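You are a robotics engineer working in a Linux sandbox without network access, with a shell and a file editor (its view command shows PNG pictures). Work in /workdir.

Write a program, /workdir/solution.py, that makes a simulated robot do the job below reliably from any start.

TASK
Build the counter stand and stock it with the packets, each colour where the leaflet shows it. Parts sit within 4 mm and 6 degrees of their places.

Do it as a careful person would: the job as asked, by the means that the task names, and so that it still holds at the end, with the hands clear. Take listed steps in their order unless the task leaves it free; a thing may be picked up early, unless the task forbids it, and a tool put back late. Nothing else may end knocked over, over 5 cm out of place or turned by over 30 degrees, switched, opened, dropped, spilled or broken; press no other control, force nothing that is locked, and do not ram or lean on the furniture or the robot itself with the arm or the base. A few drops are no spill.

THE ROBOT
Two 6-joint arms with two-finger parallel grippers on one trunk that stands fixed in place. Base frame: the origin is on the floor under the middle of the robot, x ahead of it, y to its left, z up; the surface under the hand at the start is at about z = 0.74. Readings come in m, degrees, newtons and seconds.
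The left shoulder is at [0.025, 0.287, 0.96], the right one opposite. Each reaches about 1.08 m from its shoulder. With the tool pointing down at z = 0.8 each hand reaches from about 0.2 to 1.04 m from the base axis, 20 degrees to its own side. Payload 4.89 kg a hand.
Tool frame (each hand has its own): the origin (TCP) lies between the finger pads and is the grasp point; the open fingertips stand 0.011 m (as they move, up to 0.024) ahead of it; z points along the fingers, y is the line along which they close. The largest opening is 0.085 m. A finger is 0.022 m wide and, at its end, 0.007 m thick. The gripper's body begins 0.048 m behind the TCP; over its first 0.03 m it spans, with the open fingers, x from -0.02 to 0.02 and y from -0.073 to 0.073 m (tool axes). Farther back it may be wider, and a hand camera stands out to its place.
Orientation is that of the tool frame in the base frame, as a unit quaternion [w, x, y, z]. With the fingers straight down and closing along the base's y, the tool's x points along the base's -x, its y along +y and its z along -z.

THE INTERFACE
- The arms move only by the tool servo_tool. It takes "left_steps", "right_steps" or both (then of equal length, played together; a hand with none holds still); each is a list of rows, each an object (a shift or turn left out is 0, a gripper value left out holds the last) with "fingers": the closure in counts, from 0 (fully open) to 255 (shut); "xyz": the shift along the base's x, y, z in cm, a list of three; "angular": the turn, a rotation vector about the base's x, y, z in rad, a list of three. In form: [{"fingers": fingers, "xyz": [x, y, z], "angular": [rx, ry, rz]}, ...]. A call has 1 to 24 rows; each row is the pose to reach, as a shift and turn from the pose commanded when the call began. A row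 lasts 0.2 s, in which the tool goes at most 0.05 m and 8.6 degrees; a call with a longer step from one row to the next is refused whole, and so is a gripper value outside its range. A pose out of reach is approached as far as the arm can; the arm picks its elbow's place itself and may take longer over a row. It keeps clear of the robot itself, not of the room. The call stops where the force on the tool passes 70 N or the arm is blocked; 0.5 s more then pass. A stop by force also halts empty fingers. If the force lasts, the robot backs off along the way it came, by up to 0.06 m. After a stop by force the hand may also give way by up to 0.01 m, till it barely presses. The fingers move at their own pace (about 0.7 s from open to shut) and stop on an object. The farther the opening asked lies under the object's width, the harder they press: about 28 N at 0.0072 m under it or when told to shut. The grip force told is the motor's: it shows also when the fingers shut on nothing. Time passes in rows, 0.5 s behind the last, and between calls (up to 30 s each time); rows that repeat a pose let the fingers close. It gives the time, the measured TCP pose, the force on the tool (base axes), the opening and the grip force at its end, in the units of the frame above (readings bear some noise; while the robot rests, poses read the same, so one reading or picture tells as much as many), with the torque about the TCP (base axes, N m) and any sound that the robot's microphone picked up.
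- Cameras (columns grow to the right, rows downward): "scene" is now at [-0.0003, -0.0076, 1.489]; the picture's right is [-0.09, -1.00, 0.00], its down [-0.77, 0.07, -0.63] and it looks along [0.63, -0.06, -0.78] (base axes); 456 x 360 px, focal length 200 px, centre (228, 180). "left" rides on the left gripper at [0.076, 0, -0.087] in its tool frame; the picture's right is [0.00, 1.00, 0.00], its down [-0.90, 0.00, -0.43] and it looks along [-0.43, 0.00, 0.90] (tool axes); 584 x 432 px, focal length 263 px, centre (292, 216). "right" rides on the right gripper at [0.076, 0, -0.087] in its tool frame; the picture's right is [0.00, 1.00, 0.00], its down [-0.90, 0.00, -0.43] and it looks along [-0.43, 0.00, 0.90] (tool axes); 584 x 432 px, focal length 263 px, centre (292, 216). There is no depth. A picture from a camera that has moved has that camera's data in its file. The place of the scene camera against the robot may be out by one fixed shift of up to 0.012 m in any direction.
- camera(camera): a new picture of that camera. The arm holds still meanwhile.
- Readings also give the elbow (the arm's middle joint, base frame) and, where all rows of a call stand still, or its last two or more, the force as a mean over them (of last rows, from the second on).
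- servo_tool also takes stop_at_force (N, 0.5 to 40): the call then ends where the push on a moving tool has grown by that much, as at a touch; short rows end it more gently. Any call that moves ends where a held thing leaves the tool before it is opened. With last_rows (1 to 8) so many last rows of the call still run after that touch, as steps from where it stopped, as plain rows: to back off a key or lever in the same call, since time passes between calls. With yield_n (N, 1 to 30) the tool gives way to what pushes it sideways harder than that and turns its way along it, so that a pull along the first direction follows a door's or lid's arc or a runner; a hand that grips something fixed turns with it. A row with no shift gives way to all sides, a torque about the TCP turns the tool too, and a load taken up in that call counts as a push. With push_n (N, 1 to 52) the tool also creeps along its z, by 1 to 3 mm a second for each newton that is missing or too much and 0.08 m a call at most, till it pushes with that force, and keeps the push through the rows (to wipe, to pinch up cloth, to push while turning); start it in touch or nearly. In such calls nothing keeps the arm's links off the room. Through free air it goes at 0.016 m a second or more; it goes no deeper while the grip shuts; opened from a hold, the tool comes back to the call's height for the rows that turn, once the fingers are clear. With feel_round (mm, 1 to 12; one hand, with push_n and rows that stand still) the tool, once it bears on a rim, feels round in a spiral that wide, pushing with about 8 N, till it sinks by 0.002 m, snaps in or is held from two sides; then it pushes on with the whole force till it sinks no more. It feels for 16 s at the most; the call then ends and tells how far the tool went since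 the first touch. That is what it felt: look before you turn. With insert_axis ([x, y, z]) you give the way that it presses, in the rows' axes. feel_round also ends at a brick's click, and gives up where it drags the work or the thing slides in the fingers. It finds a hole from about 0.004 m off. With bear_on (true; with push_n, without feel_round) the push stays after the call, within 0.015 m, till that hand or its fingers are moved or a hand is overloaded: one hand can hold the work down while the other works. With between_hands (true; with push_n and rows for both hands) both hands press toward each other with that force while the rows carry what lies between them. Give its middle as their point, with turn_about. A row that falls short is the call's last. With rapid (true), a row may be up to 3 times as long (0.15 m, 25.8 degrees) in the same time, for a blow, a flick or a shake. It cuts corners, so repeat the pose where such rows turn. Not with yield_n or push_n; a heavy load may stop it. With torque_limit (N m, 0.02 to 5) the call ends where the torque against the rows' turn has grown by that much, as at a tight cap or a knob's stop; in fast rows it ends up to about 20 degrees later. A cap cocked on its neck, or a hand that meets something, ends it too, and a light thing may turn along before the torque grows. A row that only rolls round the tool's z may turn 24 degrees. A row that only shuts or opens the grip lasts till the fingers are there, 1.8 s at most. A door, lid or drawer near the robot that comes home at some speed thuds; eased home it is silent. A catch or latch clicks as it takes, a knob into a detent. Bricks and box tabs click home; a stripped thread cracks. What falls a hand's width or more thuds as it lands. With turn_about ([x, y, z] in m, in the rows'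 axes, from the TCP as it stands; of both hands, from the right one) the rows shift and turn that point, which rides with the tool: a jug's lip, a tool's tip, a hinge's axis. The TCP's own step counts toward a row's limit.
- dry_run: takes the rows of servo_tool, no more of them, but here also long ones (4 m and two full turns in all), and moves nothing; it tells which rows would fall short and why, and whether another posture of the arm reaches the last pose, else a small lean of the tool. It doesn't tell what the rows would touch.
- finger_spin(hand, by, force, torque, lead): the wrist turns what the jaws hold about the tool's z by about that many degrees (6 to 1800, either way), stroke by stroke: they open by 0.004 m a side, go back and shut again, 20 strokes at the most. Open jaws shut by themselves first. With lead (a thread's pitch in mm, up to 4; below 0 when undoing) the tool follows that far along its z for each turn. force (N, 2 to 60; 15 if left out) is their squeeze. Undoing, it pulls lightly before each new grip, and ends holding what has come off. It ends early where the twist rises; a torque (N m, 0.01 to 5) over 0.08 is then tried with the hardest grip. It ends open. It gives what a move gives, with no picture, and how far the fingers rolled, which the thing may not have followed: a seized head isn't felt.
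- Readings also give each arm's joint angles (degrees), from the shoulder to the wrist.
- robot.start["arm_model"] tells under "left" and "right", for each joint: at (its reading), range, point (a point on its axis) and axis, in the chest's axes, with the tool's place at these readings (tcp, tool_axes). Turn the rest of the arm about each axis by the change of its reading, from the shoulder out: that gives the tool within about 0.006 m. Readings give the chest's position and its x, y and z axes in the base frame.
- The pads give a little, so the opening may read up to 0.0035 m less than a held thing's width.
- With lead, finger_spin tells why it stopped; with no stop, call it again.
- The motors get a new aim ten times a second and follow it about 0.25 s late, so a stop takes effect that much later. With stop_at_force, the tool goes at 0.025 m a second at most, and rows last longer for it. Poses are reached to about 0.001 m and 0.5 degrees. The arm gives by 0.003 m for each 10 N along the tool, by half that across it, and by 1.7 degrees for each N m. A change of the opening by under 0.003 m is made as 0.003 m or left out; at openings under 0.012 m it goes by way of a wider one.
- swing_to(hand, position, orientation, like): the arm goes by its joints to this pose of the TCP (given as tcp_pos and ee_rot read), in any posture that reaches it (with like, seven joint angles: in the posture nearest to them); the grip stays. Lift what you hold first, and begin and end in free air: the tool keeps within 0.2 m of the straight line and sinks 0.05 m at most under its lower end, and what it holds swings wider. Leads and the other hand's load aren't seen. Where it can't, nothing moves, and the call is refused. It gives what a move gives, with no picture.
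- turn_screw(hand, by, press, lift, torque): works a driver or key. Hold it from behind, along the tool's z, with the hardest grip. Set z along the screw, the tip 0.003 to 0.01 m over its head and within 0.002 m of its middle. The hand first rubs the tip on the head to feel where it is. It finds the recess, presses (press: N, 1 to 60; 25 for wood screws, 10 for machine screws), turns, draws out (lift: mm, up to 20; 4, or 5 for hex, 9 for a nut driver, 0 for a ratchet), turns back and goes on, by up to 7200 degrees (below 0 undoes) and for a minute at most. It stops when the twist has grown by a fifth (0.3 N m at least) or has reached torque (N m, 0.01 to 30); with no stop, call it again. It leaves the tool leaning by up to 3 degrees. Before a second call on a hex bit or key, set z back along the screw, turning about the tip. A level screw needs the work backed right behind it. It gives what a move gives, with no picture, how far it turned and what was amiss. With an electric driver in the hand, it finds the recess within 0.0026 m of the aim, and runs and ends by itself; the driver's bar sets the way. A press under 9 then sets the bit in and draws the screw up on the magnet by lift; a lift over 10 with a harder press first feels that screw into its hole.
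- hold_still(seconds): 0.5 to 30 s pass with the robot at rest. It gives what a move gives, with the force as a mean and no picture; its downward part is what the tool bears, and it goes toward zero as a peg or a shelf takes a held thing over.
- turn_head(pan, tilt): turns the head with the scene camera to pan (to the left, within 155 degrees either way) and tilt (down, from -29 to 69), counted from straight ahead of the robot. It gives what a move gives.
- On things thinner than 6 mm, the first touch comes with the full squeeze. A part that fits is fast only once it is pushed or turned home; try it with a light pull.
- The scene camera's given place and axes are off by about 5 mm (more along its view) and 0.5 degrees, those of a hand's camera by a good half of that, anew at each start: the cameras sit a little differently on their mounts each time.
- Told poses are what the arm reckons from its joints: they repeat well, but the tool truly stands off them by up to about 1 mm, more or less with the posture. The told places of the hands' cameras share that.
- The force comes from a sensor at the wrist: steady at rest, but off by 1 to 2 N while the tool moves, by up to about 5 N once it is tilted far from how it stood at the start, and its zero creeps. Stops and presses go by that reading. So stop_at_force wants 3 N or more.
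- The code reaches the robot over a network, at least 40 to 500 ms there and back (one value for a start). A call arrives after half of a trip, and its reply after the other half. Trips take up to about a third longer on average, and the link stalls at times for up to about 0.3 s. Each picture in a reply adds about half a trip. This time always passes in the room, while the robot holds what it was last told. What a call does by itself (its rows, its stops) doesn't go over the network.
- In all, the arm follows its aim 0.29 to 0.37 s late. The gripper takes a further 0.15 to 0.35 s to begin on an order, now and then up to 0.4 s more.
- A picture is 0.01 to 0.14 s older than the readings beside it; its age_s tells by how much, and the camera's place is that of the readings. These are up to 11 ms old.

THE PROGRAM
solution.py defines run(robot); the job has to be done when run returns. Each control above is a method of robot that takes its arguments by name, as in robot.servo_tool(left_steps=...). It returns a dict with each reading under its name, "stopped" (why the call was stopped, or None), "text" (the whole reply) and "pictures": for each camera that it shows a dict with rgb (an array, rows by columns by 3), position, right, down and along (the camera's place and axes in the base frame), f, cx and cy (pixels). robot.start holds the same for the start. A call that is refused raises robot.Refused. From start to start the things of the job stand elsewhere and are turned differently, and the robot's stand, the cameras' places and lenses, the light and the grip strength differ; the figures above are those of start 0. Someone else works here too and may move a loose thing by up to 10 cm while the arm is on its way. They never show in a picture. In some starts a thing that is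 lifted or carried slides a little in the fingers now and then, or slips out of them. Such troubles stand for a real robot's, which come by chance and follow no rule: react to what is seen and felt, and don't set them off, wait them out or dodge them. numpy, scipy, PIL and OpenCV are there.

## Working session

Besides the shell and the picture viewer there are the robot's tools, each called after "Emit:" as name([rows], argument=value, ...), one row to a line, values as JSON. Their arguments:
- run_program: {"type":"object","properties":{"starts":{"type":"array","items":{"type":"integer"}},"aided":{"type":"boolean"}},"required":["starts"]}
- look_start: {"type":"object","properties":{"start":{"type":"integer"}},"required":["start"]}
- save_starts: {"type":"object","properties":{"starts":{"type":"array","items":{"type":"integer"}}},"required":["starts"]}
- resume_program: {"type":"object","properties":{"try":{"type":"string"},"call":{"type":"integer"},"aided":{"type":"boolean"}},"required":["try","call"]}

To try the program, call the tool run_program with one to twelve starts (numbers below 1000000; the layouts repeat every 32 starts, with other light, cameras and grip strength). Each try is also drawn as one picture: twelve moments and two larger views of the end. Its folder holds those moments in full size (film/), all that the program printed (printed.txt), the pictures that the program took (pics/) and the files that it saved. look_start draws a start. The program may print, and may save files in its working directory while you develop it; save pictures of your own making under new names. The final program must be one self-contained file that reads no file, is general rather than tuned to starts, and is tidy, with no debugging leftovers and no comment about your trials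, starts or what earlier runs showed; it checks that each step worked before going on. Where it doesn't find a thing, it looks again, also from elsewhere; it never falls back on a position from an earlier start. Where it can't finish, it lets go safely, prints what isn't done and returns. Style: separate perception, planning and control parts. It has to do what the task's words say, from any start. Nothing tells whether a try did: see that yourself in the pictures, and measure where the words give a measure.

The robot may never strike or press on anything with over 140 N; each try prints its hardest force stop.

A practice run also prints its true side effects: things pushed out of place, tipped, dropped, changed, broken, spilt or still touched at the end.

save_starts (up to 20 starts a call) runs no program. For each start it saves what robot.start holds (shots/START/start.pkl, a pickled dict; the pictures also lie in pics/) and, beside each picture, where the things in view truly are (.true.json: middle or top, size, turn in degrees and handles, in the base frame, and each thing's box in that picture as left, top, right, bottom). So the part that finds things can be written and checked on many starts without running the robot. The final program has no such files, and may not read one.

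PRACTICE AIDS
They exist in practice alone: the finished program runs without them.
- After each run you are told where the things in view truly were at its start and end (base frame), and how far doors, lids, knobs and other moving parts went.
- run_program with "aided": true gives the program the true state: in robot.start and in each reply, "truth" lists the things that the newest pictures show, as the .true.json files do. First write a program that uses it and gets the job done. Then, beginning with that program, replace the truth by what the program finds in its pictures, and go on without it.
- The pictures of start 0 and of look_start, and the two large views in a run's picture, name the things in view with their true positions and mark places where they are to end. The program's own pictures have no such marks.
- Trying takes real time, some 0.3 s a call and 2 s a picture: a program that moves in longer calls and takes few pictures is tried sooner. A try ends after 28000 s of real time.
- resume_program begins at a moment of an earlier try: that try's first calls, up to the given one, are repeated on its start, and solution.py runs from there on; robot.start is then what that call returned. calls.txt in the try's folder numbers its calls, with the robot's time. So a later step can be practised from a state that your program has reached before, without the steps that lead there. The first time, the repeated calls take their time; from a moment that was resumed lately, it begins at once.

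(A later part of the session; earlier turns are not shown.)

```bash
cd /workdir/dev; cat p1_geometry.py p2_shapes.py
```

```text
"""Builds the counter stand and stocks it with the packets as the leaflet shows."""
from collections import Counter
from dataclasses import dataclass
from functools import cache
from itertools import islice, product

import cv2
import numpy as np
from scipy.ndimage import map_coordinates, maximum_filter
from scipy.spatial.distance import cdist
from scipy.spatial.transform import Rotation

# =====================================================================================
# Geometry. Poses are 4 x 4 matrices, lengths are in m and angles in degrees.
# =====================================================================================

MM = 0.001
UP = np.array([0.0, 0.0, 1.0])
TABLE = 0.74


def shift(x=0.0, y=0.0, z=0.0):
    pose = np.eye(4)
    pose[:3, 3] = x, y, z
    return pose


def turn(axis, degrees):
    pose = np.eye(4)
    pose[:3, :3] = Rotation.from_euler(axis, degrees, degrees=True).as_matrix()
    return pose


def twist(vectors):
    """The pose of a shift and a rotation vector, six numbers in all; or a row of such poses."""
    poses = np.tile(np.eye(4), (*vectors.shape[:-1], 1, 1))
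    poses[..., :3, 3] = vectors[..., :3]
    poses[..., :3, :3] = Rotation.from_rotvec(vectors[..., 3:]).as_matrix()
    return poses


def untwist(pose):
    return np.r_[pose[:3, 3], Rotation.from_matrix(pose[:3, :3]).as_rotvec()]


def inverse(pose):
    result = np.eye(4)
    result[:3, :3] = pose[:3, :3].T
    result[:3, 3] = -pose[:3, :3].T @ pose[:3, 3]
    return result


def apply(pose, points):
    return np.asarray(points) @ pose[:3, :3].T + pose[:3, 3]


def upright(x, y, z, yaw=0.0):
    return shift(x, y, z) @ turn("z", yaw)


def moved(pose, x=0.0, y=0.0, z=0.0):
    """The pose shifted along the base's axes."""
    return shift(x, y, z) @ pose


def yaw_of(pose):
    return float(np.degrees(np.arctan2(pose[1, 0] - pose[0, 1], pose[0, 0] + pose[1, 1])))


def lean_of(pose):
    return float(np.degrees(np.arccos(np.clip(pose[2, 2], -1, 1))))


def wrap(degrees, period=360.0):
    return (degrees + period / 2) % period - period / 2


def gap(a, b):
    """How far two poses are apart: (distance, angle)."""
    between = untwist(inverse(a) @ b)
    return float(np.linalg.norm(between[:3])), float(np.degrees(np.linalg.norm(between[3:])))


def unit(vectors):
    return vectors / np.maximum(np.linalg.norm(vectors, axis=-1, keepdims=True), 1e-12)


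def dot(first, second):
    return (first * second).sum(-1)


DOWN = turn("y", 180)


# =====================================================================================
# The parts. Each frame has z up and, in the finished stand, x pointing to the back.
# =====================================================================================

def hues(colours):
    """ln(red / green) and ln(green / blue)."""
    r, g, b = np.moveaxis(np.log(np.maximum(colours, 0) + 6), -1, 0)
    return r - g, g - b


@dataclass(frozen=True)
class Tint:
    """A kind of colour: the ranges of both hues, its darkest level, and the level from which it bleaches."""
    red: tuple
    yellow: tuple
    darkest: float = 30
    bleached: float = 999

    def __call__(self, colours):
        """How well each colour fits, from 0 to 1."""
        share = np.clip((colours.max(-1) - self.darkest) / 15, 0, 1)
        for value, (low, high) in zip(hues(colours), (self.red, self.yellow)):
            share = share * np.clip(0.5 + np.minimum(value - low, high - value) / 0.05, 0, 1)
        return np.maximum(share, np.clip((colours.min(-1) - self.bleached) / 10, 0, 1))


WOOD = Tint((-0.02, 0.45), (0.25, 0.9))
CREAM = Tint((0.0, 0.15), (0.085, 0.24), darkest=70, bleached=222)
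CRIMSON = Tint((0.36, 1.3), (-0.36, 0.1))
PINK = Tint((0.42, 1.4), (-0.65, -0.17))
GREEN = Tint((-1.3, -0.3), (0.22, 0.9))
WHITE = Tint((-0.06, 0.09), (-0.05, 0.15), darkest=70, bleached=222)
TABLE_GREEN = Tint((-0.25, -0.1), (0.08, 0.24))
TABLE_HUES = np.array([-0.147, 0.145])

WOOD_LIGHT = np.array([1.0, 0.0, -0.5])
CREAM_LIGHT = np.array([0.15, 0.3, 0.55])


def block(x0, x1, y0, y1, z0, z1):
    """A box given in mm, as its lowest and highest corner in m."""
    return np.sort(np.array([[x0, y0, z0], [x1, y1, z1]], float), axis=0) * MM


def within(points, boxes, margin=0.0):
    if not len(boxes):
        return np.zeros(len(points), bool)
    spots = points[:, None, :]
    return ((spots > boxes[:, 0] - margin) & (spots < boxes[:, 1] + margin)).all(2).any(1)


def lattice(low, high, step):
    """Points that fill a box, corners included, at most a step apart."""
    counts = np.ceil((high - low) / step).astype(int) + 1
    return np.array(list(product(*(np.linspace(a, b, n) for a, b, n in zip(low, high, counts)))))


class Shape:
    """Boxes, holes and upright cylinders of one tint, with sample points along their edges.

    With light, the upper face at each edge is brighter, in that mix of the colour channels,
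    than what lies beside it. Without, only the outline counts. Boxes of film show no edges
    and hide nothing. The shape is the same after a turn of period degrees about z.
    """

    def __init__(self, name, tint=None, solids=(), holes=(), rods=(), rings=(), film=(), light=None, period=360):
        self.name, self.tint, self.light, self.period = name, tint, light, period
        self.solids = np.array(solids).reshape(-1, 2, 3)
        self.holes = np.array(holes).reshape(-1, 2, 3)
        self.rods = np.array(rods, float).reshape(-1, 5) * MM
        self.opaque = np.concatenate([self.solids, self._rod_boxes(0.7)])
        self.blocks = np.concatenate([self.solids, self._rod_boxes(0.9), np.reshape(film, (-1, 2, 3))])
        self.bounds = np.array([self.blocks[:, 0].min(0), self.blocks[:, 1].max(0)])
        self.middle = self.bounds.mean(0)
        if tint is not None:
            samples = self._creases() + [sample for ring in rings for sample in self._ring(*ring)]
            self.creases = np.array(samples).reshape(-1, 4, 3)
            self.skin = np.concatenate([lattice(*corners, 0.012) for corners in self.blocks])

    def _rod_boxes(self, share):
        return np.reshape([[[x - share * r, y - share * r, z0], [x + share * r, y + share * r, z1]]
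                           for x, y, r, z0, z1 in self.rods], (-1, 2, 3))

    def _filled(self, points):
        return within(points, self.solids) & ~within(points, self.holes)

    def _creases(self):
        """(point, tangent, face normal, face normal) along every outer edge of the boxes."""
        axes, samples = np.eye(3), {}
        signs = list(product((-1, 1), repeat=2))
        for corners, along in product(np.concatenate([self.solids, self.holes]), range(3)):
            a, b = [k for k in (2, 1, 0) if k != along]
            low, high = corners[:, along]
            count = round(2.5 * np.sqrt((high - low) / MM))
            for i, j in product((0, 1), repeat=2):
                points = np.zeros((count, 3))
                points[:, along] = low + (high - low) * (np.arange(count) + 2) / (count + 3)
                points[:, a], points[:, b] = corners[i, a], corners[j, b]
                filled = np.array([self._filled(points + 1e-4 * (s * axes[a] + t * axes[b]))
                                   for s, t in signs]).T
                for point, quadrants in zip(points, filled):
                    if quadrants.sum() == 1:
                        s, t = signs[quadrants.argmax()]
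                        key = (along, *np.round(point / 2e-4))
                        samples[key] = point, axes[along], -s * axes[a], -t * axes[b]
        return list(samples.values())

    @staticmethod
    def _ring(x, y, z, radius, outward):
        angles = np.linspace(0, 2 * np.pi, max(12, round(4 * radius)), endpoint=False)
        rays = np.c_[np.cos(angles), np.sin(angles), np.zeros(len(angles))]
        return [((np.array([x, y, z]) + radius * ray) * MM, np.cross(UP, ray), UP, outward * ray)
                for ray in rays]

    def edges(self, eye, up):
        """Points, tangents and outward directions of the edges that face the eye."""
        points, tangents, first, second = self.creases.transpose(1, 0, 2)
        sight = unit(eye - points)
        facing = (sight * first).sum(1), (sight * second).sum(1)
        both = (facing[0] > 0.03) & (facing[1] > 0.03)
        leads = np.where(both, first @ up > second @ up, facing[0] > facing[1])
        lit = (np.maximum(first @ up, second @ up) > 0.7) & (np.where(leads, *facing) > 0.2)
        keep = np.where(both, lit & (self.light is not None), np.maximum(*facing) > 0.12)
        groups = [(points[keep], tangents[keep], np.where(leads[:, None], second, first)[keep])]
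        for x, y, radius, z0, z1 in self.rods:
            heights = np.arange(z0 + 0.002, z1 - 0.001, 0.003)
            to_eye = np.array([eye[0] - x, eye[1] - y, 0.0])
            distance = np.linalg.norm(to_eye)
            near = radius / max(distance, radius)
            for side in (-1, 1) if near < 0.35 else ():
                ray = (near * to_eye + side * np.sqrt(1 - near ** 2) * np.cross(UP, to_eye)) / distance
                line = np.array([x, y, 0.0]) + radius * ray + heights[:, None] * UP
                groups.append((line, np.tile(UP, (len(line), 1)), np.tile(ray, (len(line), 1))))
        return [np.concatenate(column) for column in zip(*groups)]

    def edge_strength(self, points, colours):
        """How strongly each row of colours, taken half a pixel apart, steps off the shape."""
        steps = colours[:, :-2] - colours[:, 2:]
        if self.light is not None:
            return dot(steps, self.light(points).reshape(-1, 1, 3))
        share = np.pad(self.tint(colours), ((0, 0), (3, 3)), mode="edge")
        gate = share[:, :-8] * (1 if len(self.rods) else 1 - share[:, 8:])
        return 0.7 * np.linalg.norm(steps, axis=2) * cv2.dilate(gate.astype(np.float32), np.ones((1, 5)))


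class Packet(Shape):
    """A ring biscuit in clear film, with a round sticker that is brighter than the rest in that mix."""

    def __init__(self, colour, tint, mix):
        self.mix = np.array(mix)
        super().__init__(f"{colour} packet", tint, rings=[(0, 0, 17, 13, 1)], light=lambda _: self.mix, period=90,
                         film=[block(-30, 30, -29, 29, 6.5, 10.5), block(-15, 15, -15, 15, 0, 17)])


class PalePacket(Packet):
    """Its sticker may look lighter or darker than the biscuit, or the same; so the biscuit's outline counts too."""

    def edges(self, eye, up):
        _, tangents, _, rays = self.creases.transpose(1, 0, 2)
        hubs = 0.0108 * rays + 0.0085 * UP
        sight = unit(eye - hubs)
        outward = unit(rays * sight[:, 2:] - UP * dot(rays, sight)[:, None]) * np.sign(eye[2])
        outline = hubs + 0.0082 * outward, np.cross(sight, outward), outward
        return [np.concatenate(column) for column in zip(super().edges(eye, up), outline)]

    def edge_strength(self, points, colours):
        return 0.5 * np.linalg.norm(colours[:, :-2] - colours[:, 2:], axis=2)


def pocket_row(x, bottom, floor, top):
    walls = block(x - 37, x + 37, -107, 107, bottom, top)
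    return walls, [block(x - 33, x + 33, y - 33, y + 33, floor, top) for y in (-70, 0, 70)]


def base_shape():
    walls, pockets = pocket_row(-94, 12, 13, 24)
    slots = [block(-27.55, 73.55, y - 3.55, y + 3.55, 0, 12.6) for y in (-117, 117)]
    return Shape("base", WOOD, [block(-135, 135, -133, 133, 0, 12.6), walls], pockets + slots,
                 rods=[(119.6, y, 12, 13, 41.5) for y in (-85, 85)],
                 rings=[(119.6, y, 41.5, r, s) for y in (-85, 85) for r, s in ((12, 1), (6.6, -1))],
                 light=lambda p: np.where((p[:, 2:] > 0.014) & (p[:, :1] < 0), CREAM_LIGHT, WOOD_LIGHT))


def shelf_shape():
    walls, pockets = pocket_row(0, 0, 5, 15)
    ears = [block(-20, 20, 107 * s, 127 * s, 0, 12) for s in (-1, 1)]
    slots = [block(-10.8, 10.8, 113.2 * s, 120.8 * s, 0, 12) for s in (-1, 1)]
    return Shape("shelf", CREAM, [walls] + ears, pockets + slots,
                 light=lambda _: CREAM_LIGHT, period=180)


BASE, SHELF = base_shape(), shelf_shape()
SIDE = Shape("side", CRIMSON, [block(-50, 50, -3, 3, 0, 11), block(-76, 2, -3, 3, 11, 46),
                               block(2, 76, -3, 3, 11, 81), block(-49, -29, -3, 3, 46, 60),
                               block(29, 49, -3, 3, 81, 95)])
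POST = Shape("post", WOOD, rods=[(0, 0, 6, 1, 115), (0, 0, 4, 115, 132)], rings=[(0, 0, 132, 3, 1)], period=0)
HEADER = Shape("header", CRIMSON, [block(-7, 7, -110, 110, 0, 60)], period=180)
PACKETS = (Packet("green", GREEN, (-1, 1, 0)), PalePacket("white", WHITE, (0.3, 0.4, 0.3)),
           Packet("pink", PINK, (0.7, -0.7, 0)))


def resting(shape, axis, *angles):
    """The shape's poses after these turns, resting on z = 0 with its middle over the origin."""
    poses = [turn(axis, angle) @ shift(*-shape.middle) for angle in angles]
    return [moved(pose, z=-apply(pose, shape.skin)[:, 2].min()) for pose in poses]


def look_alikes(shape):
    """The turns about its middle after which the shape is easily mistaken for itself."""
    turns = {BASE: [turn("z", angle) for angle in (90, 180, 270)], POST: [turn("x", 180)], HEADER: [turn("x", 180)]}
    return [shift(*shape.middle) @ turned @ shift(*-shape.middle) for turned in turns.get(shape, ())]


RESTS = {shape: resting(shape, "x", 0) for shape in (SHELF, *PACKETS)} | {
    SIDE: resting(SIDE, "x", 90, -90), POST: resting(POST, "x", 90),
    HEADER: resting(HEADER, "y", 0, 90, -90) + resting(HEADER, "x", 90, -90)}


def tray_shape(x, y):
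    rims = [block(s * x, s * (x - 6), -y, y, 0, 14) for s in (-1, 1)]
    rims += [block(-x, x, s * y, s * (y - 6), 0, 14) for s in (-1, 1)]
    return Shape("tray", solids=[block(-x, x, -y, y, 0, 3.5)] + rims)


TRAY_FLOOR = TABLE + 0.0037
PARTS_TRAY, PACKET_TRAY = tray_shape(154, 162), tray_shape(158, 134)
HOLDERS = {SIDE: Shape("rack", solids=[block(-57, 57, 4 * s, 10 * s, 0, 11) for s in (-1, 1)]),
           POST: Shape("holder", solids=[block(-13, 13, -13, 13, 0, 22)]),
           HEADER: Shape("holder", solids=[block(8 * s, 17 * s, -118, 118, 0, 10) for s in (-1, 1)])}
LEAFLET = Shape("leaflet", solids=[block(0, 120, -220, 220, 0, 305)])
UNKNOWN = Shape("things not yet seen", solids=[block(0, 800, 0, 1200, 0, 145), block(640, 800, 0, 600, 0, 280)])
ROOM = Shape("room", solids=[block(-30, 830, -30, 2200, -200, 0), block(790, 1000, -200, 2200, 0, 1200),
                             block(-400, 1000, -200, 10, 0, 1200)])
TRUNK = Shape("trunk", solids=[block(-300, 180, -600, 600, 0, 820), block(-20, 140, -500, 500, 820, 1030)])


@dataclass(frozen=True, eq=False)
class Place:
    """Where a part belongs on the base, how far it is slid down into its seat, and onto which parts."""
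    name: str
    shape: Shape
    pose: np.ndarray
    depth: float
    supports: tuple = ()

    def seats(self):
        """The part's poses on the base that all come to the same."""
        return [self.pose @ turn("z", angle) for angle in range(0, 360, self.shape.period or 30)]

    def seat_like(self, pose):
        return min(self.seats(), key=lambda seat: gap(seat, pose)[1])

    def holds(self, pose):
        """Whether a thing with this pose on the base is in the place."""
        offset = inverse(self.seat_like(pose)) @ pose
        if self.shape in PACKETS:
            return (np.abs(offset[:3, 3]) < (0.0055, 0.0055, 0.003)).all()
        angle = gap(offset, np.eye(4))[1] if self.shape.period else lean_of(offset)
        return np.linalg.norm(offset[:3, 3]) < 0.0035 and angle < 4


SIDES = tuple(Place(f"{name} side", SIDE, shift(0.023, y, 0.0016), 0.011)
              for name, y in (("right", -0.117), ("left", 0.117)))
SHELVES = tuple(Place(f"{name} shelf", SHELF, shift(x, 0, z), 0.014, SIDES)
                for name, x, z in (("lower", -0.016, 0.0476), ("upper", 0.062, 0.0826)))
POSTS = tuple(Place(f"{name} post", POST, shift(0.1196, y, 0.0126), 0.029)
              for name, y in (("right", -0.085), ("left", 0.085)))
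SIGN = Place("header", HEADER, shift(0.1196, 0, 0.1276), 0.018, POSTS)
ASSEMBLY = (*SIDES, *SHELVES, *POSTS, SIGN)


def pockets(rows):
    """The places of the packets, from the right, given their shapes in rows from the front and from the left."""
    levels = (("front", -0.094, 0.0126, 0.0114), ("middle", -0.016, 0.0526, 0.01), ("back", 0.062, 0.0876, 0.01))
    return [Place(f"{row[index].name} at the {level} {column}", row[index], shift(x, y, z), depth)
            for index, column, y in ((2, "right", -0.07), (1, "centre", 0), (0, "left", 0.07))
            for (level, x, z, depth), row in zip(levels, rows)]
```

```bash
cd /workdir/dev; cat p9_b_handle.py
```

```text
# =====================================================================================
# The job, second part: building the stand.
# =====================================================================================

TRIES_IN_A_ROW, MOST_TRIES = 3, 9
TWO_HANDED = sigmas(1.2, 1.2, 1.2, 0.2, 0.2, 0.2)
FEELING = [(0, 0)] + [(r * MM * np.cos(a), r * MM * np.sin(a))
                      for r, first in ((1.0, 0), (1.9, 0.5)) for a in (np.arange(4) + first) * np.pi / 2]


class Builder:
    """Takes a part, lines it up by sight, seats it and checks it; after a setback it tries again."""

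    def __init__(self, crew, survey):
        self.crew, self.scene, self.survey = crew, crew.scene, survey
        self.hand, self.body, self.grasp = crew.hands[0], None, None
        self.origin = self.seat = None
        self.barred, self.tries = [], Counter()

    def work_through(self, places):
        """Fills the places; tells whether all of them are filled."""
        while vacant := [place for place in places if place not in self.scene.mounted]:
            place = self.first_of(vacant)
            if self.tries[place] >= MOST_TRIES:
                return False
            self.tries[place] += 1
            try:
                self.fill(place)
            except Setback as setback:
                print(f"{place.name}: {setback}")
                self.recover(put_back=self.tries[place] % TRIES_IN_A_ROW == 0)
        return True

    def first_of(self, vacant):
        return vacant[0]

    def fill(self, place):
        if self.scene.base.lost:
            self.survey.seek(self.scene.base)
        if self.hand.load is None:
            self.fetch(place)
        self.line_up(lambda: self.scene.base.pose @ self.scene.target(place, self.seat), place.depth)
        self.set_in(self.scene.base.pose @ self.scene.target(place, self.seat), place.depth)
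        self.leave(place)

    def recover(self, put_back):
        """Gets the hands clear; after a fall, finds the thing and sees what it has done to the stand."""
        try:
            self.crew.park(self.crew.other(self.hand))
            self.crew.withdraw(self.hand)
            if self.hand.load is not None and put_back:
                self.set_down(self.origin)
            if self.body in self.scene.loose and self.body.lost:
                self.seek(self.body)
                self.review()
        except Setback as setback:
            print(f"While recovering: {setback}")

    def review(self):
        """Checks the stand, and counts what has left its place as loose again."""
        self.survey.check_stand()
        for place in [place for place in self.scene.mounted if self.scene.astray(place)]:
            body = self.scene.unmount(place)
            body.lost = body.matched < 0.6

    def seek(self, body):
        """Looks for a lost body, and gives it up if it can't be found."""
        self.scene.loose.remove(body)
        self.survey.seek(body)
        self.scene.loose.append(body)

    # Taking things ---------------------------------------------------------------------

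    def fetch(self, place):
        """Takes a loose thing that suits the place, in a grip that can bring it there."""
        body = self.choose(place)
        for _ in range(3):
            self.examine(body)
            move = self.plan(body, place)
            if move is not None:
                self.take(body, move)
                self.seat = inverse(self.scene.base.pose) @ move.seat
                return
            self.relay(body, place)
        raise Setback(f"no grip brings the {body.shape.name} to its place")

    def choose(self, place):
        """The thing that has been in hand, or else one that can be brought straight to the place."""
        bodies = [body for body in self.scene.loose if body.shape is place.shape]
        if not bodies:
            self.tries[place] = MOST_TRIES
            raise Setback(f"no {place.shape.name} is left")
        for body in bodies:
            if body.lost:
                self.seek(body)
        if self.body in bodies:
            return self.body
        return next((body for body in bodies if self.plan(body, place) is not None), bodies[0])

    def examine(self, body):
        """Measures from close by how the body lies."""
        skin = apply(body.pose, body.shape.skin)
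        views = self.crew.inspect(skin[::len(skin) // 20], 0.26, [(40, 35), (-40, 35)])
        fit_widely(body, sigmas(4, 4, 3, 1.5, 1.5, 1.5), views, self.scene.bodies())
        if body.matched < 0.5:
            self.lose(body)
        if lean_of(body.pose) > 20:
            body.pose = right_way_round(body, sigmas(4, 4, 4, 1, 1, 1), views, self.scene.bodies(body)).pose

    @staticmethod
    def lose(body):
        body.lost = True
        raise Setback(f"the {body.shape.name} is not where it was")

    def seats(self, place):
        return place.seats()

    def ways(self, body, seats):
        grasps = [grasp for grasp in GRASPS[body.shape] if not any(
            body is other and gap(grasp.tool, tool)[1] < 10 for other, tool in self.barred)]
        return moves([hand.arm for hand in self.crew.hands], body, grasps, seats, Space(self.scene.bodies(body)))

    def plan(self, body, place):
        return next(self.ways(body, [self.scene.base.pose @ seat for seat in self.seats(place)]), None)

    def relay(self, body, place):
        """Sets the body down on free table top; if it can, so that another grip takes it on to its place."""
        start, tried = body.pose, {}
        for move in list(islice(self.ways(body, list(self.scene.resting_places(body))), 1500)):
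            if id(move.seat) not in tried:
                tried[id(move.seat)], body.pose = move, move.seat
                onward = self.plan(body, place)
                body.pose = start
                if onward is not None:
                    break
        else:
            if not tried:
                raise Setback(f"the fingers can't get at the {body.shape.name}")
            move = next(iter(tried.values()))
        self.take(body, move)
        self.set_down(move.seat)

    def take(self, body, move):
        hand, grasp = self.hand, self.grasp = self.crew.hand_of(move.arm), move.grasp
        tool = body.pose @ grasp.tool
        rise = headroom(apply(body.pose, body.shape.skin), tool, grasp.opening)
        self.crew.travel(hand, backed_off(tool, rise), grasp.opening)
        self.confirm(body, self.crew.look(hand))
        tool = body.pose @ grasp.tool
        hand.go(backed_off(tool, rise))
        if hand.feel_down(tool, [*np.linspace(rise, 0, int(rise / 0.005) + 2)[1:], 0], 5, way_out(tool)):
            if hand.pose[2, 3] - tool[2, 3] > 0.002:
                self.barred.append((body, grasp.tool))
                hand.go(backed_off(tool, rise), pace=0.012)
                raise Setback(f"the fingers met something at the {body.shape.name}")
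            hand.go(backed_off(hand.pose, tip_of(grasp.width) - tip_of(grasp.opening) + 0.0005))
        self.body, self.origin = body, body.pose
        least_width = self.squeeze()
        if not least_width < hand.opening < grasp.width + 0.004:
            hand.set_opening(grasp.opening)
            hand.go(backed_off(tool, rise), pace=0.012)
            raise Setback(f"the fingers missed the {body.shape.name}")
        hand.take_up(body, least_width)
        hand.go(moved(hand.aim, z=0.04), pace=0.012)

    def confirm(self, body, view):
        """Makes sure, from right above it, that the body is still there."""
        fit({body: play_at_rest(body)}, [view], self.scene.bodies())
        if body.seen > 20 and body.matched < 0.5:
            self.lose(body)

    def squeeze(self):
        """Closes the fingers; tells the least opening that they can have with the thing between them."""
        self.hand.set_opening(0)
        return self.grasp.width - 0.003

    # Placing things --------------------------------------------------------------------

    def tool_for(self, pose):
        """The tool's pose when what it holds has this pose."""
        return pose @ inverse(self.hand.load.pose)

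    def line_up(self, target, depth):
        """Brings the held thing right over the pose that target() tells, with the other hand watching."""
        hand, other, base = self.hand, self.crew.other(self.hand), self.scene.base
        body, hover = hand.load, depth + 0.009
        self.measure([hand])
        goal = self.tool_for(target())
        self.crew.travel(hand, moved(goal, z=hover + 0.011))
        hand.go(moved(goal, z=hover), pace=0.01)
        watching = self.crew.face(other, *self.watch(apply(hand.pose @ body.pose, body.shape.skin)),
                                  coming=[goal, moved(goal, z=0.09)])
        for _ in range(4):
            self.measure([hand, other] if watching else [hand])
            if base.seen > 200 and base.matched < 0.4:
                self.lose(base)
            over = moved(self.tool_for(target()), z=hover)
            distance, angle = gap(hand.pose @ body.pose, over @ body.pose)
            hand.go(over, pace=0.005)
            if distance < 0.002 and angle < 1:
                return

    def watch(self, skin):
        """What the other hand is to see, and from where: facing the held part's broad side."""
        spread = np.linalg.svd(skin[:, :2] - skin[:, :2].mean(0), full_matrices=False)[2]
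        across = self.hand.pose[:2, 1] if self.hand.load.shape is POST else spread[1]
        heading = np.degrees(np.arctan2(across[1], across[0]))
        return skin[skin[:, 2] <= np.median(skin[:, 2])][::3], 0.27, heading, 55, 180

    def measure(self, hands):
        """Fits the held thing, and the stand, to what these hands see."""
        body, views = self.hand.load, [self.crew.look(hand) for hand in hands]
        options = dict(reaches=(9, 7, 5, 3, 2, 2), sway=TWO_HANDED, anchor=views[0])
        fit_widely(body, play_in_grip(body), views, self.scene.bodies(), **options)
        fit({body: play_in_grip(body)} | self.scene.stand(), views, self.scene.bodies(), **options)

    def lower(self, pose, depth):
        """Lowers the held thing toward this pose, feeling about for the way in if it lands on a rim."""
        hand, goal = self.hand, self.tool_for(pose)
        for dx, dy in FEELING:
            spot = moved(goal, dx, dy)
            if dx or dy:
                hand.play([moved(hand.aim, z=0.003), moved(spot, z=hand.aim[2, 3] - goal[2, 3] + 0.003)])
            heights = [*np.arange(hand.aim[2, 3] - goal[2, 3], depth + 0.003, -0.0025),
                       *(depth + np.arange(2, -4, -1) * MM), *np.arange(depth - 0.005, -0.003, -0.002)]
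            hand.feel_down(spot, heights, 4)
            if hand.pose[2, 3] - goal[2, 3] < depth - 0.003:
                return spot
        raise Setback("it missed its seat")

    def set_in(self, pose, depth):
        """Lowers the part into its seat and presses it home."""
        hand, goal = self.hand, self.lower(pose, depth)
        hand.feel_down(goal, np.arange(hand.pose[2, 3] - goal[2, 3], -0.01, -0.0015), 18)
        if hand.pose[2, 3] - goal[2, 3] > depth / 2:
            raise Setback("it did not go home")
        hand.play([hand.pose] * 2)

    def let_go(self):
        """Opens the fingers and lifts them clear."""
        hand, body = self.hand, self.hand.give_up()
        rise = headroom(apply(body.pose, body.shape.skin), hand.aim, self.grasp.opening)
        hand.set_opening(self.grasp.opening)
        hand.go(backed_off(hand.aim, rise), pace=0.02)

    def leave(self, place):
        """Lets go, and makes sure that the thing sits in its place."""
        body, pose = self.hand.load, self.scene.target(place, self.seat)
        self.let_go()
        self.scene.mount(place, body, moved(pose, z=place.pose[2, 3] - pose[2, 3]))
        views = [self.crew.look(hand) for hand in (self.hand, self.crew.other(self.hand))]
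        fit(self.scene.stand() | {body: play_in_seat(body)}, views, self.scene.bodies(),
            sway=TWO_HANDED, anchor=views[0])
        if not self.scene.sits(place):
            self.survey.check_stand()
        if not self.scene.sits(place):
            self.scene.unmount(place).lost = body.matched < 0.6
            raise Setback("it does not sit right")

    def set_down(self, rest):
        """Lays the held thing down in this pose."""
        body = self.hand.load
        self.line_up(lambda: rest, 0.022)
        self.lower(rest, 0.008)
        self.let_go()
        body.pose, self.barred = rest, []


# =====================================================================================
# The job, third part: stocking the stand.
# =====================================================================================

class Stocker(Builder):
    """Takes a packet lightly by two edges of its film, and lets it into its pocket from the walls' height."""

    def __init__(self, crew, survey):
        super().__init__(crew, survey)
        self.close_ups = []

    def first_of(self, vacant):
        """Puts a pocket that gives trouble off until the others are filled."""
        return min(vacant, key=lambda place: self.tries[place] // TRIES_IN_A_ROW)

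    def fill(self, place):
        to_base = inverse(self.scene.base.pose)
        for body in self.scene.things():
            if body in self.scene.loose and body.shape is place.shape and body.holder is None:
                if place.holds(to_base @ body.pose):
                    self.scene.mount(place, body, to_base @ body.pose)
                    return
        super().fill(place)

    def seats(self, place):
        return [moved(seat, z=place.depth - 0.0015) for seat in place.seats()]

    def examine(self, body):
        """Finds the packet's middle, its height and its turn from close by."""
        views = self.close_ups = self.crew.inspect(body.centre[None], 0.18, [(0, 35), (0, 0)])
        floors = body.pose[2, 3] + np.arange(-0.006, 0.007, 0.003)
        others = [other for other in self.scene.things(body) if other.shape in PACKETS]
        found = views and find_packets(body.shape, views, floors, around(body.centre, 0.02), others)
        if not found:
            self.lose(body)
        yaw, body.pose = yaw_of(body.pose), found[0].pose
        fit({body: sigmas(2, 2, 2)}, views, reaches=(5, 4, 3, 2))
        body.pose = body.pose @ turn("z", yaw + wrap(film_yaw(body, views) - yaw, 90))

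    def confirm(self, body, view):
        start = body.pose
        fit({body: sigmas(3, 3, 0.1)}, [view])
        if body.matched < 0.45 or gap(start, body.pose)[0] > 0.007:
            self.lose(body)
        body.pose = body.pose @ turn("z", wrap(film_yaw(body, self.close_ups + [view]) - yaw_of(body.pose), 90))

    def squeeze(self):
        self.hand.set_opening(0.052)
        return 0.054

    def tool_for(self, pose):
        """Allows for a slide across the fingers only: their tips have to stay above the pocket's walls."""
        held = inverse(self.grasp.tool)
        slide = (inverse(held) @ self.hand.load.pose)[:3, 3] * (1, 1, 0)
        return pose @ inverse(held @ shift(*slide))

    def line_up(self, target, depth):
        super().line_up(target, 0.01)

    def watch(self, skin):
        return skin[::8], 0.3, 55 * self.hand.side, 45, 360

    def set_in(self, pose, depth):
        hand, goal = self.hand, self.tool_for(pose)
        hand.feel_down(goal, [*np.arange(hand.pose[2, 3] - goal[2, 3], 0, -0.0025)[1:], 0, 0], 3.5)
        if hand.pose[2, 3] - goal[2, 3] > 0.005:
            raise Setback("it met something above its pocket")


# =====================================================================================
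# The job as a whole.
# =====================================================================================

def run(robot):
    scene = Scene()
    crew = Crew(robot, scene)
    survey = Survey(crew)
    builder, stocker = Builder(crew, survey), Stocker(crew, survey)
    stock = None
    try:
        survey.carry_out()
        for _ in range(3):
            if not builder.work_through(ASSEMBLY):
                break
            stock = stock or survey.read_leaflet()
            stocker.work_through(stock)
            stocker.review()
            if len(scene.mounted) == len(ASSEMBLY) + len(stock):
                break
        for hand in crew.hands:
            crew.park(hand)
    except Setback as setback:
        print(f"Stopped: {setback}.")
    undone = [place.name for place in (*ASSEMBLY, *(stock or ())) if place not in scene.mounted]
    undone += [] if stock else ["packets"]
    print("Not done: " + ", ".join(undone) if undone else "The stand is built and stocked.")
```

```bash
cd /workdir/dev; cat p3_fit.py p4_packets.py
```

```text
# =====================================================================================
# The gripper's outline, in the tool frame.
# =====================================================================================

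def tip_of(opening):
    """How far the fingertips stand ahead of the TCP at this opening."""
    return float(np.interp(opening, [0, 0.02, 0.04, 0.06, 0.085], [0.024, 0.0235, 0.0215, 0.018, 0.011]))


def gripper_hulls(opening):
    """Corners of convex pieces that cover what a hand's camera sees of its own gripper."""
    half, tip = opening / 2, tip_of(opening)
    hulls = [list(product((-0.02, 0.02), (-0.024, 0.024), (-0.07, -0.048)))]
    for side in (-1, 1):
        def corners(depth, across, along):
            return list(product((-depth, depth), side * np.array(across), along))
        end = corners(0.011, (half, half + 0.007), [tip])
        back = corners(0.011, (half, half + 0.013), [tip - 0.007])
        root = corners(0.011, (half, half + 0.013), [tip - 0.036])
        joint = corners(0.014, (half + 0.002, half + 0.032), (tip - 0.046, tip - 0.052))
        links = (corners(0.019, (half, half + 0.012), [tip - 0.052]) + corners(0.019, (0.006, 0.02), [-0.076])
                 + corners(0.016, [0.064 + 0.12 * opening], [-0.06 - 0.33 * opening]))
        hulls += [end + back + root, root + joint, joint + links]
    return [np.array(corners) for corners in hulls]


@cache
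def gripper_spheres(opening):
    """Rows of x, y, z and radius that fill the gripper and its camera."""
    half, tip = opening / 2 / MM, tip_of(opening) / MM
    knuckle, crank = np.array([half + 22, tip - 53]), np.array([56 + 0.12 * half, -63 - 0.52 * half])
    finger = [(x, half + 3.5, tip - 3.5, 3.5) for x in (-7.8, 0, 7.8)]
    finger += [(x, half + 6.5, tip - back, 6.5) for x in (-5, 5) for back in (13, 23, 33)]
    finger += [(x, *spot) for x in (-5, 5) for spot in ((half + 9, tip - 46, 9), (*knuckle, 12))]
    finger += [(0, *(knuckle + share * (crank - knuckle)), 17) for share in (0.5, 1)]
    finger += [(x, half / 2 + 10, tip / 2 - 62, 10) for x in (-10, 10)] + [(0, 12, -68, 20), (0, 22, -90, 24)]
    body = [(0, 0, z, 41) for z in (-130, -170, -210)]
    body += [(85, 0, -98, 24), (55, 0, -114, 12), (-43, 0, -96, 22), (-43, 0, -110, 22)]
    return np.concatenate([finger, np.array(finger) * [1, -1, 1, 1], body]) * MM


# =====================================================================================
# Perception, first part: pictures, and fitting the parts' edges to them.
# =====================================================================================

MOUNT = shift(0.0763, 0, -0.0866) @ turn("y", -25.49) @ turn("z", 90)


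class Camera:
    """A camera, how it truly sits against the place that the robot tells, and its colour cast."""

    def __init__(self, name):
        self.name, self.error, self.gain = name, np.eye(4), None

    def balanced(self, image):
        """The image without the cast, which the first picture of the green table top tells."""
        if self.gain is None:
            both = np.stack(hues(image), -1)[image.max(-1) > 60]
            green = both[(both[:, 1] - both[:, 0] > 0.2) & (np.abs(both - TABLE_HUES).max(1) < 0.13)]
            if len(green) < 0.04 * image[..., 0].size:
                return image
            red, yellow = TABLE_HUES - np.median(green, axis=0)
            self.gain = np.exp([red, 0, -yellow]).astype(np.float32)
        return image * self.gain


class View:
    """One picture. From a hand, it comes with both tools' poses, its own opening and the other arm."""

    def __init__(self, camera, picture, tools=None, opening=None, other_arm=()):
        self.camera, self.tools = camera, dict(tools or {})
        self.told = shift(*picture["position"])
        axes = np.array([picture["right"], picture["down"], picture["along"]]).T
        self.told[:3, :3] = Rotation.from_matrix(axes).as_matrix()
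        self.focal, self.centre = picture["f"], np.array([picture["cx"], picture["cy"]]) - 0.5
        self.image = camera.balanced(cv2.GaussianBlur(picture["rgb"].astype(np.float32), (0, 0), 0.6))
        self.free = np.ones(self.image.shape[:2], np.uint8)
        self._tinted = {}
        if tools:
            tool = self.told @ inverse(MOUNT)
            tool[:3, 3] = tools[camera.name][:3, 3]
            self.tools[camera.name], self.told = tool, tool @ MOUNT
            self._mask_robot(tool, opening, other_arm)

    @property
    def pose(self):
        return self.told @ self.camera.error

    def pixels(self, local):
        return self.focal * local[..., :2] / np.maximum(local[..., 2:], 1e-3) + self.centre

    def project(self, points):
        return self.pixels(apply(inverse(self.pose), points))

    def sample(self, pixels):
        grid = np.asarray(pixels, np.float32)
        return cv2.remap(self.image, grid[..., 0], grid[..., 1], cv2.INTER_LINEAR)

    def tinted(self, tint):
        if tint not in self._tinted:
            self._tinted[tint] = tint(self.image).astype(np.float32)
        return self._tinted[tint]

    def flattened(self, image, frame, cells, step, free=None):
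        """The image laid on a grid in the frame's x-y plane (rows along x), and where it shows."""
        plane = (inverse(self.pose) @ frame)[:3][:, [1, 0, 3]] * [step, step, 1]
        lens = np.array([[self.focal, 0, self.centre[0]], [0, self.focal, self.centre[1]], [0, 0, 1]])
        flat, shown = (cv2.warpPerspective(picture, lens @ plane, (int(cells[1]), int(cells[0])),
                                           flags=cv2.INTER_LINEAR | cv2.WARP_INVERSE_MAP)
                       for picture in (image, self.free if free is None else free))
        depth = np.add.outer(plane[2, 1] * np.arange(cells[0]), plane[2, 0] * np.arange(cells[1]))
        return flat, (shown > 0) & (depth + plane[2, 2] > 0.03)

    def shows(self, pixels):
        columns, rows = np.round(np.clip(pixels, -9, 9999)).astype(int).T
        height, width = self.free.shape
        inside = (columns > 3) & (columns < width - 4) & (rows > 3) & (rows < height - 4)
        return inside & (self.free[rows.clip(0, height - 1), columns.clip(0, width - 1)] > 0)

    def free_of(self, bodies):
        """The pixels that show neither the robot nor these bodies."""
        free = self.free.copy()
        for body in bodies:
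            for corners in body.shape.blocks:
                self._blank(free, apply(body.pose_with(self.tools), lattice(*corners, 0.07)))
        return free

    def _blank(self, mask, points):
        local = apply(inverse(self.pose), points)
        pixels = self.pixels(local[local[:, 2] > 0])
        if len(pixels) > 2:
            cv2.fillConvexPoly(mask, cv2.convexHull(np.round(pixels.clip(-3e4, 3e4)).astype(np.int32)), 0)

    def _mask_robot(self, tool, opening, other_arm):
        for corners in gripper_hulls(opening):
            self._blank(self.free, apply(tool, corners))
        for *centre, radius in other_arm:
            local = apply(inverse(self.pose), centre)
            if local[2] > 0.4 * np.linalg.norm(local):
                size = self.focal * radius * np.linalg.norm(local) / local[2] ** 2
                cv2.circle(self.free, self.pixels(local).round().astype(int).tolist(), round(size), 0, -1)
        self.free = cv2.erode(self.free, np.ones((7, 7), np.uint8))


@dataclass(eq=False)
class Body:
    """A thing and its pose: in the robot's frame, on another body, or in the named hand's tool frame.

    Of a lost one, the pose is the last one known.
    """
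    shape: Shape
    pose: np.ndarray
    parent: "Body" = None
    holder: str = None
    lost: bool = False
    seen: int = 0
    matched: float = 0.0

    def pose_with(self, tools):
        if self.holder is not None:
            return tools[self.holder] @ self.pose
        return self.pose if self.parent is None else self.parent.pose @ self.pose

    @property
    def lying(self):
        """The pose in the robot's frame, of a body that isn't held."""
        return self.pose_with({})

    @property
    def centre(self):
        return apply(self.lying, self.shape.middle)

    def free(self, tools=None):
        """Takes the body off its parent or out of its hand, where it is."""
        self.pose, self.parent, self.holder = self.pose_with(tools), None, None


def hidden(points, eye, bodies, tools):
    """Which points the bodies hide from the eye."""
    result = np.zeros(len(points), bool)
    for body in bodies if len(points) else ():
        to_body = inverse(body.pose_with(tools))
        start = apply(to_body, points)
        way = apply(to_body, eye) - start
        way = np.where(np.abs(way) < 1e-9, 1e-9, way)[:, None, :]
        low = (body.shape.opaque[:, 0] + 1e-4 - start[:, None, :]) / way
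        high = (body.shape.opaque[:, 1] - 1e-4 - start[:, None, :]) / way
        enter, leave = np.minimum(low, high).max(2), np.maximum(low, high).min(2)
        result |= ((leave > enter) & (leave > 0.002) & (enter < 1)).any(1)
    return result


@dataclass
class EdgeMatch:
    points: np.ndarray
    normals: np.ndarray
    targets: np.ndarray
    weights: np.ndarray


def visible_edges(body, view, others):
    """The body's edge samples in view: points, their pixels and the outward image normals.

    An outline doesn't show against a body of the same colour behind it.
    """
    pose = body.pose_with(view.tools)
    to_camera = inverse(view.pose) @ pose
    points, tangents, outward = body.shape.edges(inverse(to_camera)[:3, 3], pose[2, :3])
    local = apply(to_camera, points)
    pixels = view.pixels(local)
    along = view.pixels(apply(to_camera, points + MM * tangents)) - pixels
    away = view.pixels(apply(to_camera, points + MM * outward)) - pixels
    normals = unit(along[:, ::-1] * [1, -1])
    normals *= np.sign((normals * away).sum(1))[:, None]
    keep = (local[:, 2] > 0.03) & view.shows(pixels)
    keep &= np.linalg.norm(along, axis=1) > 0.25 * MM * view.focal / np.maximum(local[:, 2], 0.03)
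    bodies = [body] + [other for other in others if other is not body]
    keep[keep] = ~hidden(apply(pose, points[keep]), view.pose[:3, 3], bodies, view.tools)
    if body.shape.tint is CRIMSON:
        alike, spots = [other for other in bodies[1:] if other.shape.tint is CRIMSON], apply(pose, points[keep])
        keep[keep] = ~hidden(spots, 2 * spots - view.pose[:3, 3], alike, view.tools)
    return points[keep], pixels[keep], normals[keep]


def match_edges(body, view, others, reach):
    """Looks across each edge sample, up to reach pixels, for the edge in the picture."""
    points, pixels, normals = visible_edges(body, view, others)
    if not len(points):
        return None
    offsets = np.arange(-reach - 1.5, reach + 1.51, 0.5)
    colours = view.sample(pixels[:, None, :] + offsets[None, :, None] * normals[:, None, :])
    fall = body.shape.edge_strength(points, colours)
    before, here, after = fall[:, :-2], fall[:, 1:-1], fall[:, 2:]
    places = offsets[2:-2]
    merit = np.where((here >= before) & (here > after), here, 0) / (1 + (places / reach) ** 2)
    best = merit.argmax(1)
    rows = np.arange(len(points))
    a, b, c = before[rows, best], here[rows, best], after[rows, best]
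    place = places[best] + 0.25 * (c - a) / np.maximum(2 * b - a - c, 1e-3)
    strength = np.where(merit[rows, best] > 0, b, 0)
    weights = np.clip((strength - 2.5) / 8.0, 0, 1)
    return EdgeMatch(points, normals, pixels + np.clip(place, -reach, reach)[:, None] * normals, weights)


def edge_errors(match, body, view):
    """Pixel errors across the edges, and how twists of the body, its parent and the camera change them."""
    to_camera = inverse(view.pose) @ body.pose_with(view.tools)
    local = apply(to_camera, match.points)
    errors = ((view.pixels(local) - match.targets) * match.normals).sum(1)
    depth = np.maximum(local[:, 2:], 0.01)
    slope = view.focal / depth * np.c_[match.normals, -(match.normals * local[:, :2]).sum(1) / depth[:, 0]]
    own = slope @ to_camera[:3, :3]
    above = own @ body.pose[:3, :3].T
    return errors, {body: np.c_[own, np.cross(match.points, own)],
                    body.parent: np.c_[above, np.cross(apply(body.pose, match.points), above)],
                    view.camera: -np.c_[slope, np.cross(local, slope)]}


def sigmas(x=0.0, y=0.0, z=0.0, roll=0.0, pitch=0.0, yaw=0.0):
    """How far (mm, degrees) a pose may be from its guess, along and about its own axes."""
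    return np.r_[np.array([x, y, z]) * MM, np.radians([roll, pitch, yaw])]


ROUGH = sigmas(2.5, 2.5, 2.5, 0.4, 0.4, 0.4)
STEADY = sigmas(0.4, 0.4, 0.4, 0.08, 0.08, 0.08)


def fit(freedoms, views, others=(), reaches=(7, 5, 3, 2, 2), cameras=(), sway=STEADY, anchor=None):
    """Fits the poses of bodies, and the errors of cameras, to the edges in the views.

    freedoms maps each body to its sigmas; sway is how far the told pose of each view but the
    anchor may be out. Each body is left with the count of its samples in view and the share
    of them that met an edge.
    """
    bodies = list(freedoms)
    everything = bodies + [other for other in others if other not in freedoms]
    column = {thing: slice(6 * i, 6 * i + 6) for i, thing in enumerate(bodies + list(cameras) + list(views))}
    prior = np.concatenate([freedoms[body] for body in bodies] + [sigmas(3, 3, 3, 0.5, 0.5, 0.5)] * len(cameras)
                           + [sway * (view is not anchor) for view in views])
    stiffness = 1 / np.maximum(prior, 1e-8) ** 2
    start = {body: body.pose for body in bodies} | {camera: camera.error for camera in cameras}
    told = {view: view.told for view in views}
    state = np.zeros(len(prior))
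    for reach in reaches:
        matches = [(body, view, match_edges(body, view, everything, reach)) for view in views for body in bodies]
        for _ in range(3):
            normal, slope = np.diag(stiffness), stiffness * state
            tally = {body: np.zeros(2) for body in bodies}
            for body, view, match in (entry for entry in matches if entry[2] is not None):
                errors, changes = edge_errors(match, body, view)
                changes[view] = changes[view.camera]
                things = [thing for thing in changes if thing in column]
                places = np.r_[tuple(column[thing] for thing in things)]
                rows = np.hstack([changes[thing] for thing in things])
                weights = match.weights / (1 + (errors / (0.25 * reach)) ** 2)
                normal[np.ix_(places, places)] += rows.T @ (rows * weights[:, None])
                slope[places] += rows.T @ (errors * weights)
                tally[body] += len(errors), ((np.abs(errors) < 1.2) & (match.weights > 0.15)).sum()
            state = state - np.linalg.solve(normal, slope)
            for body in bodies:
                body.pose = start[body] @ twist(state[column[body]])
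            for camera in cameras:
                camera.error = start[camera] @ twist(state[column[camera]])
            for view in views:
                view.told = told[view] @ twist(state[column[view]])
    for view in views:
        view.told = told[view]
    for body in bodies:
        body.seen, body.matched = int(tally[body][0]), tally[body][1] / max(tally[body][0], 1)


def fit_widely(body, play, views, others, **options):
    """Fits one body; if much of it meets no edge, again from scattered guesses, and keeps the best."""
    def merit(pose):
        body.pose = pose
        fit({body: play}, views, others, **options)
        return body.seen * (body.matched - 0.4), body.pose, body.seen, body.matched

    start, draw = body.pose, np.random.default_rng(0)
    best = merit(start)
    if body.seen > 20 and body.matched < 0.7:
        rival = max((merit(start @ twist(2 * play * draw.normal(size=6))) for _ in range(30)), key=lambda m: m[0])
        if rival[0] > best[0] + 0.12 * best[2]:
            best = rival
    _, body.pose, body.seen, body.matched = best


def play_in_grip(body):
    """The sigmas of a held body: it may slide along the pads and turn about the closing axis."""
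    closing = np.abs(body.pose[1, :3]) > 0.7
    slide = np.where(closing, 0.6, (5, 5, 1) if body.shape in (POST, *PACKETS) else 5)
    return sigmas(*slide, *np.where(closing, 5, 0.6) * (body.shape not in PACKETS))


def play_at_rest(body):
    """The sigmas of a body that has been measured where it lies: it may be a little off sideways."""
    vertical = np.abs(body.pose[2, :3]) > 0.7
    return sigmas(*np.where(vertical, 0.1, 2), *np.where(vertical, 1, 0.2) * (body.shape not in PACKETS))


def play_in_seat(body):
    """The sigmas of a body that has just been let go in its place."""
    if body.shape in PACKETS:
        return sigmas(3, 3, 3)
    return sigmas(1, 1, 1.5, 1, 1, 1 if body.shape.period else 0)


# =====================================================================================
# Perception, third part: the packets and the leaflet.
# =====================================================================================

STICKER_HEIGHT, FILM_HEIGHT = 0.017, 0.0085


def band_mean(image, inner, outer, quarter=None):
    """At each cell, the mean over a ring around it, or over a quarter of that; radii are in cells."""
    span = np.arange(-int(outer), int(outer) + 1)
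    places = span[:, None] + 1j * span[None, :]
    kernel = (np.abs(places) >= inner) & (np.abs(places) <= outer)
    if quarter is not None:
        kernel &= np.abs(np.angle(places * 1j ** quarter)) <= np.pi / 4
    return cv2.filter2D(image.astype(np.float32), -1, (kernel / kernel.sum()).astype(np.float32))


def sticker_likeness(shape, views, masks, frame, cells):
    """For a level grid, how much the views show the shape's sticker there, from 0 to 1."""
    total, count = 0, 0
    for view, mask in zip(views, masks):
        flat, shown = view.flattened(view.image, frame, cells, CELL, mask)
        mix = flat @ shape.mix
        beside = np.sort([band_mean(mix, 7.5, 11, quarter) for quarter in range(4)], axis=0)[2:].mean(0)
        contrast = np.maximum(band_mean(mix, 0, 5.5) - beside, 0)
        contrast = contrast / np.hypot(contrast, 25)
        whole = band_mean(shown, 0, 8) > 0.97
        total = total + whole * contrast * band_mean(shape.tint(flat), 0, 5.5) ** 2
        count = count + whole
    return total / np.maximum(count, 1)


def find_packets(shape, views, floors, area, known=(), covers=()):
    """The likely packets of the shape, other than the known ones, at one of these heights; the best first."""
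    masks = [view.free_of(covers) for view in views]
    corner = area[0] - 0.025
    cells = np.ceil((area[1] + 0.025 - corner) / CELL).astype(int)
    likeness = np.array([sticker_likeness(shape, views, masks, shift(*corner, floor + STICKER_HEIGHT), cells)
                         for floor in floors])
    peaks = np.argwhere((likeness == maximum_filter(likeness, 25)) & (likeness > 0.25))
    found = []
    for peak in sorted(peaks, key=lambda cell: -likeness[tuple(cell)]):
        body = Body(shape, shift(*(corner + CELL * peak[1:]), floors[peak[0]]))
        if all(np.linalg.norm(body.centre - other.centre) > 0.028 for other in (*known, *found)):
            found.append(body)
    return found


def blurred(image, sigma):
    return cv2.GaussianBlur(image, (0, 0), sigma)


def on_straight_edges(image):
    """Where the image changes much more one way than the other."""
    down, across = np.gradient(blurred(image, 0.5))
    a, b, c = (blurred(square, 6) for square in (down * down, down * across, across * across))
    return np.hypot(a - c, 2 * b) > 0.66 * (a + c)


def film_yaw(body, views):
    """The turn of the packet's clear film, within a quarter turn.

    Creases and glints roughen the picture inside the film's square; outside, it is smooth but for rims.
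    """
    step, half = 0.0005, 110
    frame = shift(*apply(body.lying, FILM_HEIGHT * UP)) @ shift(-half * step, -half * step)
    span = (np.arange(2 * half + 1) - half) * step
    places = span[:, None] + 1j * span[None, :]
    yaws = np.arange(-45, 45)
    scores = np.zeros(len(yaws))
    for view in views:
        grey, shown = view.flattened(np.log(view.image.mean(2) + 20), frame, places.shape, step)
        detail = blurred(grey, 1.2) - blurred(grey, 2.4)
        shown &= (np.abs(places) > 0.024) & ~on_straight_edges(detail)
        if shown.mean() < 0.1:
            continue
        rough = np.abs(detail[shown])
        rough = np.minimum(rough / max(np.median(rough), 1e-6), 4)
        for index, yaw in enumerate(yaws):
            turned = places[shown] * np.exp(-1j * np.radians(yaw))
            out = np.maximum(np.abs(turned.real), np.abs(turned.imag)) - 0.030
            weights = np.tanh(-out / MM) * np.exp(-(out / 0.006) ** 2)
            scores[index] += weights @ (rough - 1.5) / np.abs(weights).sum()
    return float(yaws[scores.argmax()])


LEAFLET_FACE = turn("y", -90) @ turn("z", -90)
PANEL_PITCH = np.array([0.0232, 0.0266])


def read_panel(view, leaflet):
    """The packet shapes that the leaflet's view from above shows, in rows from the front, or None.

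    That view is the one place where a lattice of three by three spots holds three of each colour.
    """
    step = 0.001
    flat, shown = view.flattened(view.image, leaflet.pose @ LEAFLET_FACE @ shift(0, -0.02), (270, 200), step)
    redness = hues(flat)[0]
    spots = (band_mean(redness, 0, 3) - 0.5 * band_mean(redness, 7, 9)) * (band_mean(shown, 0, 9) > 0.97)
    best, rows = 0.15, None
    for scale in np.arange(0.88, 1.13, 0.03):
        offsets = np.round(np.array(list(product((-1, 0, 1), repeat=2)))[:, ::-1] * PANEL_PITCH * scale / step)
        nine = np.stack([np.roll(spots, -offset.astype(int), (0, 1))[32:-32, 32:-32] for offset in offsets], -1)
        ranked = np.sort(nine, axis=-1)
        margins = np.minimum(ranked[..., 3] - ranked[..., 2], ranked[..., 6] - ranked[..., 5])
        if margins.max() > best:
            best, values = margins.max(), nine.reshape(-1, 9)[margins.argmax()]
            rows = [[PACKETS[rank // 3] for rank in row] for row in values.argsort().argsort().reshape(3, 3)]
    return rows
```

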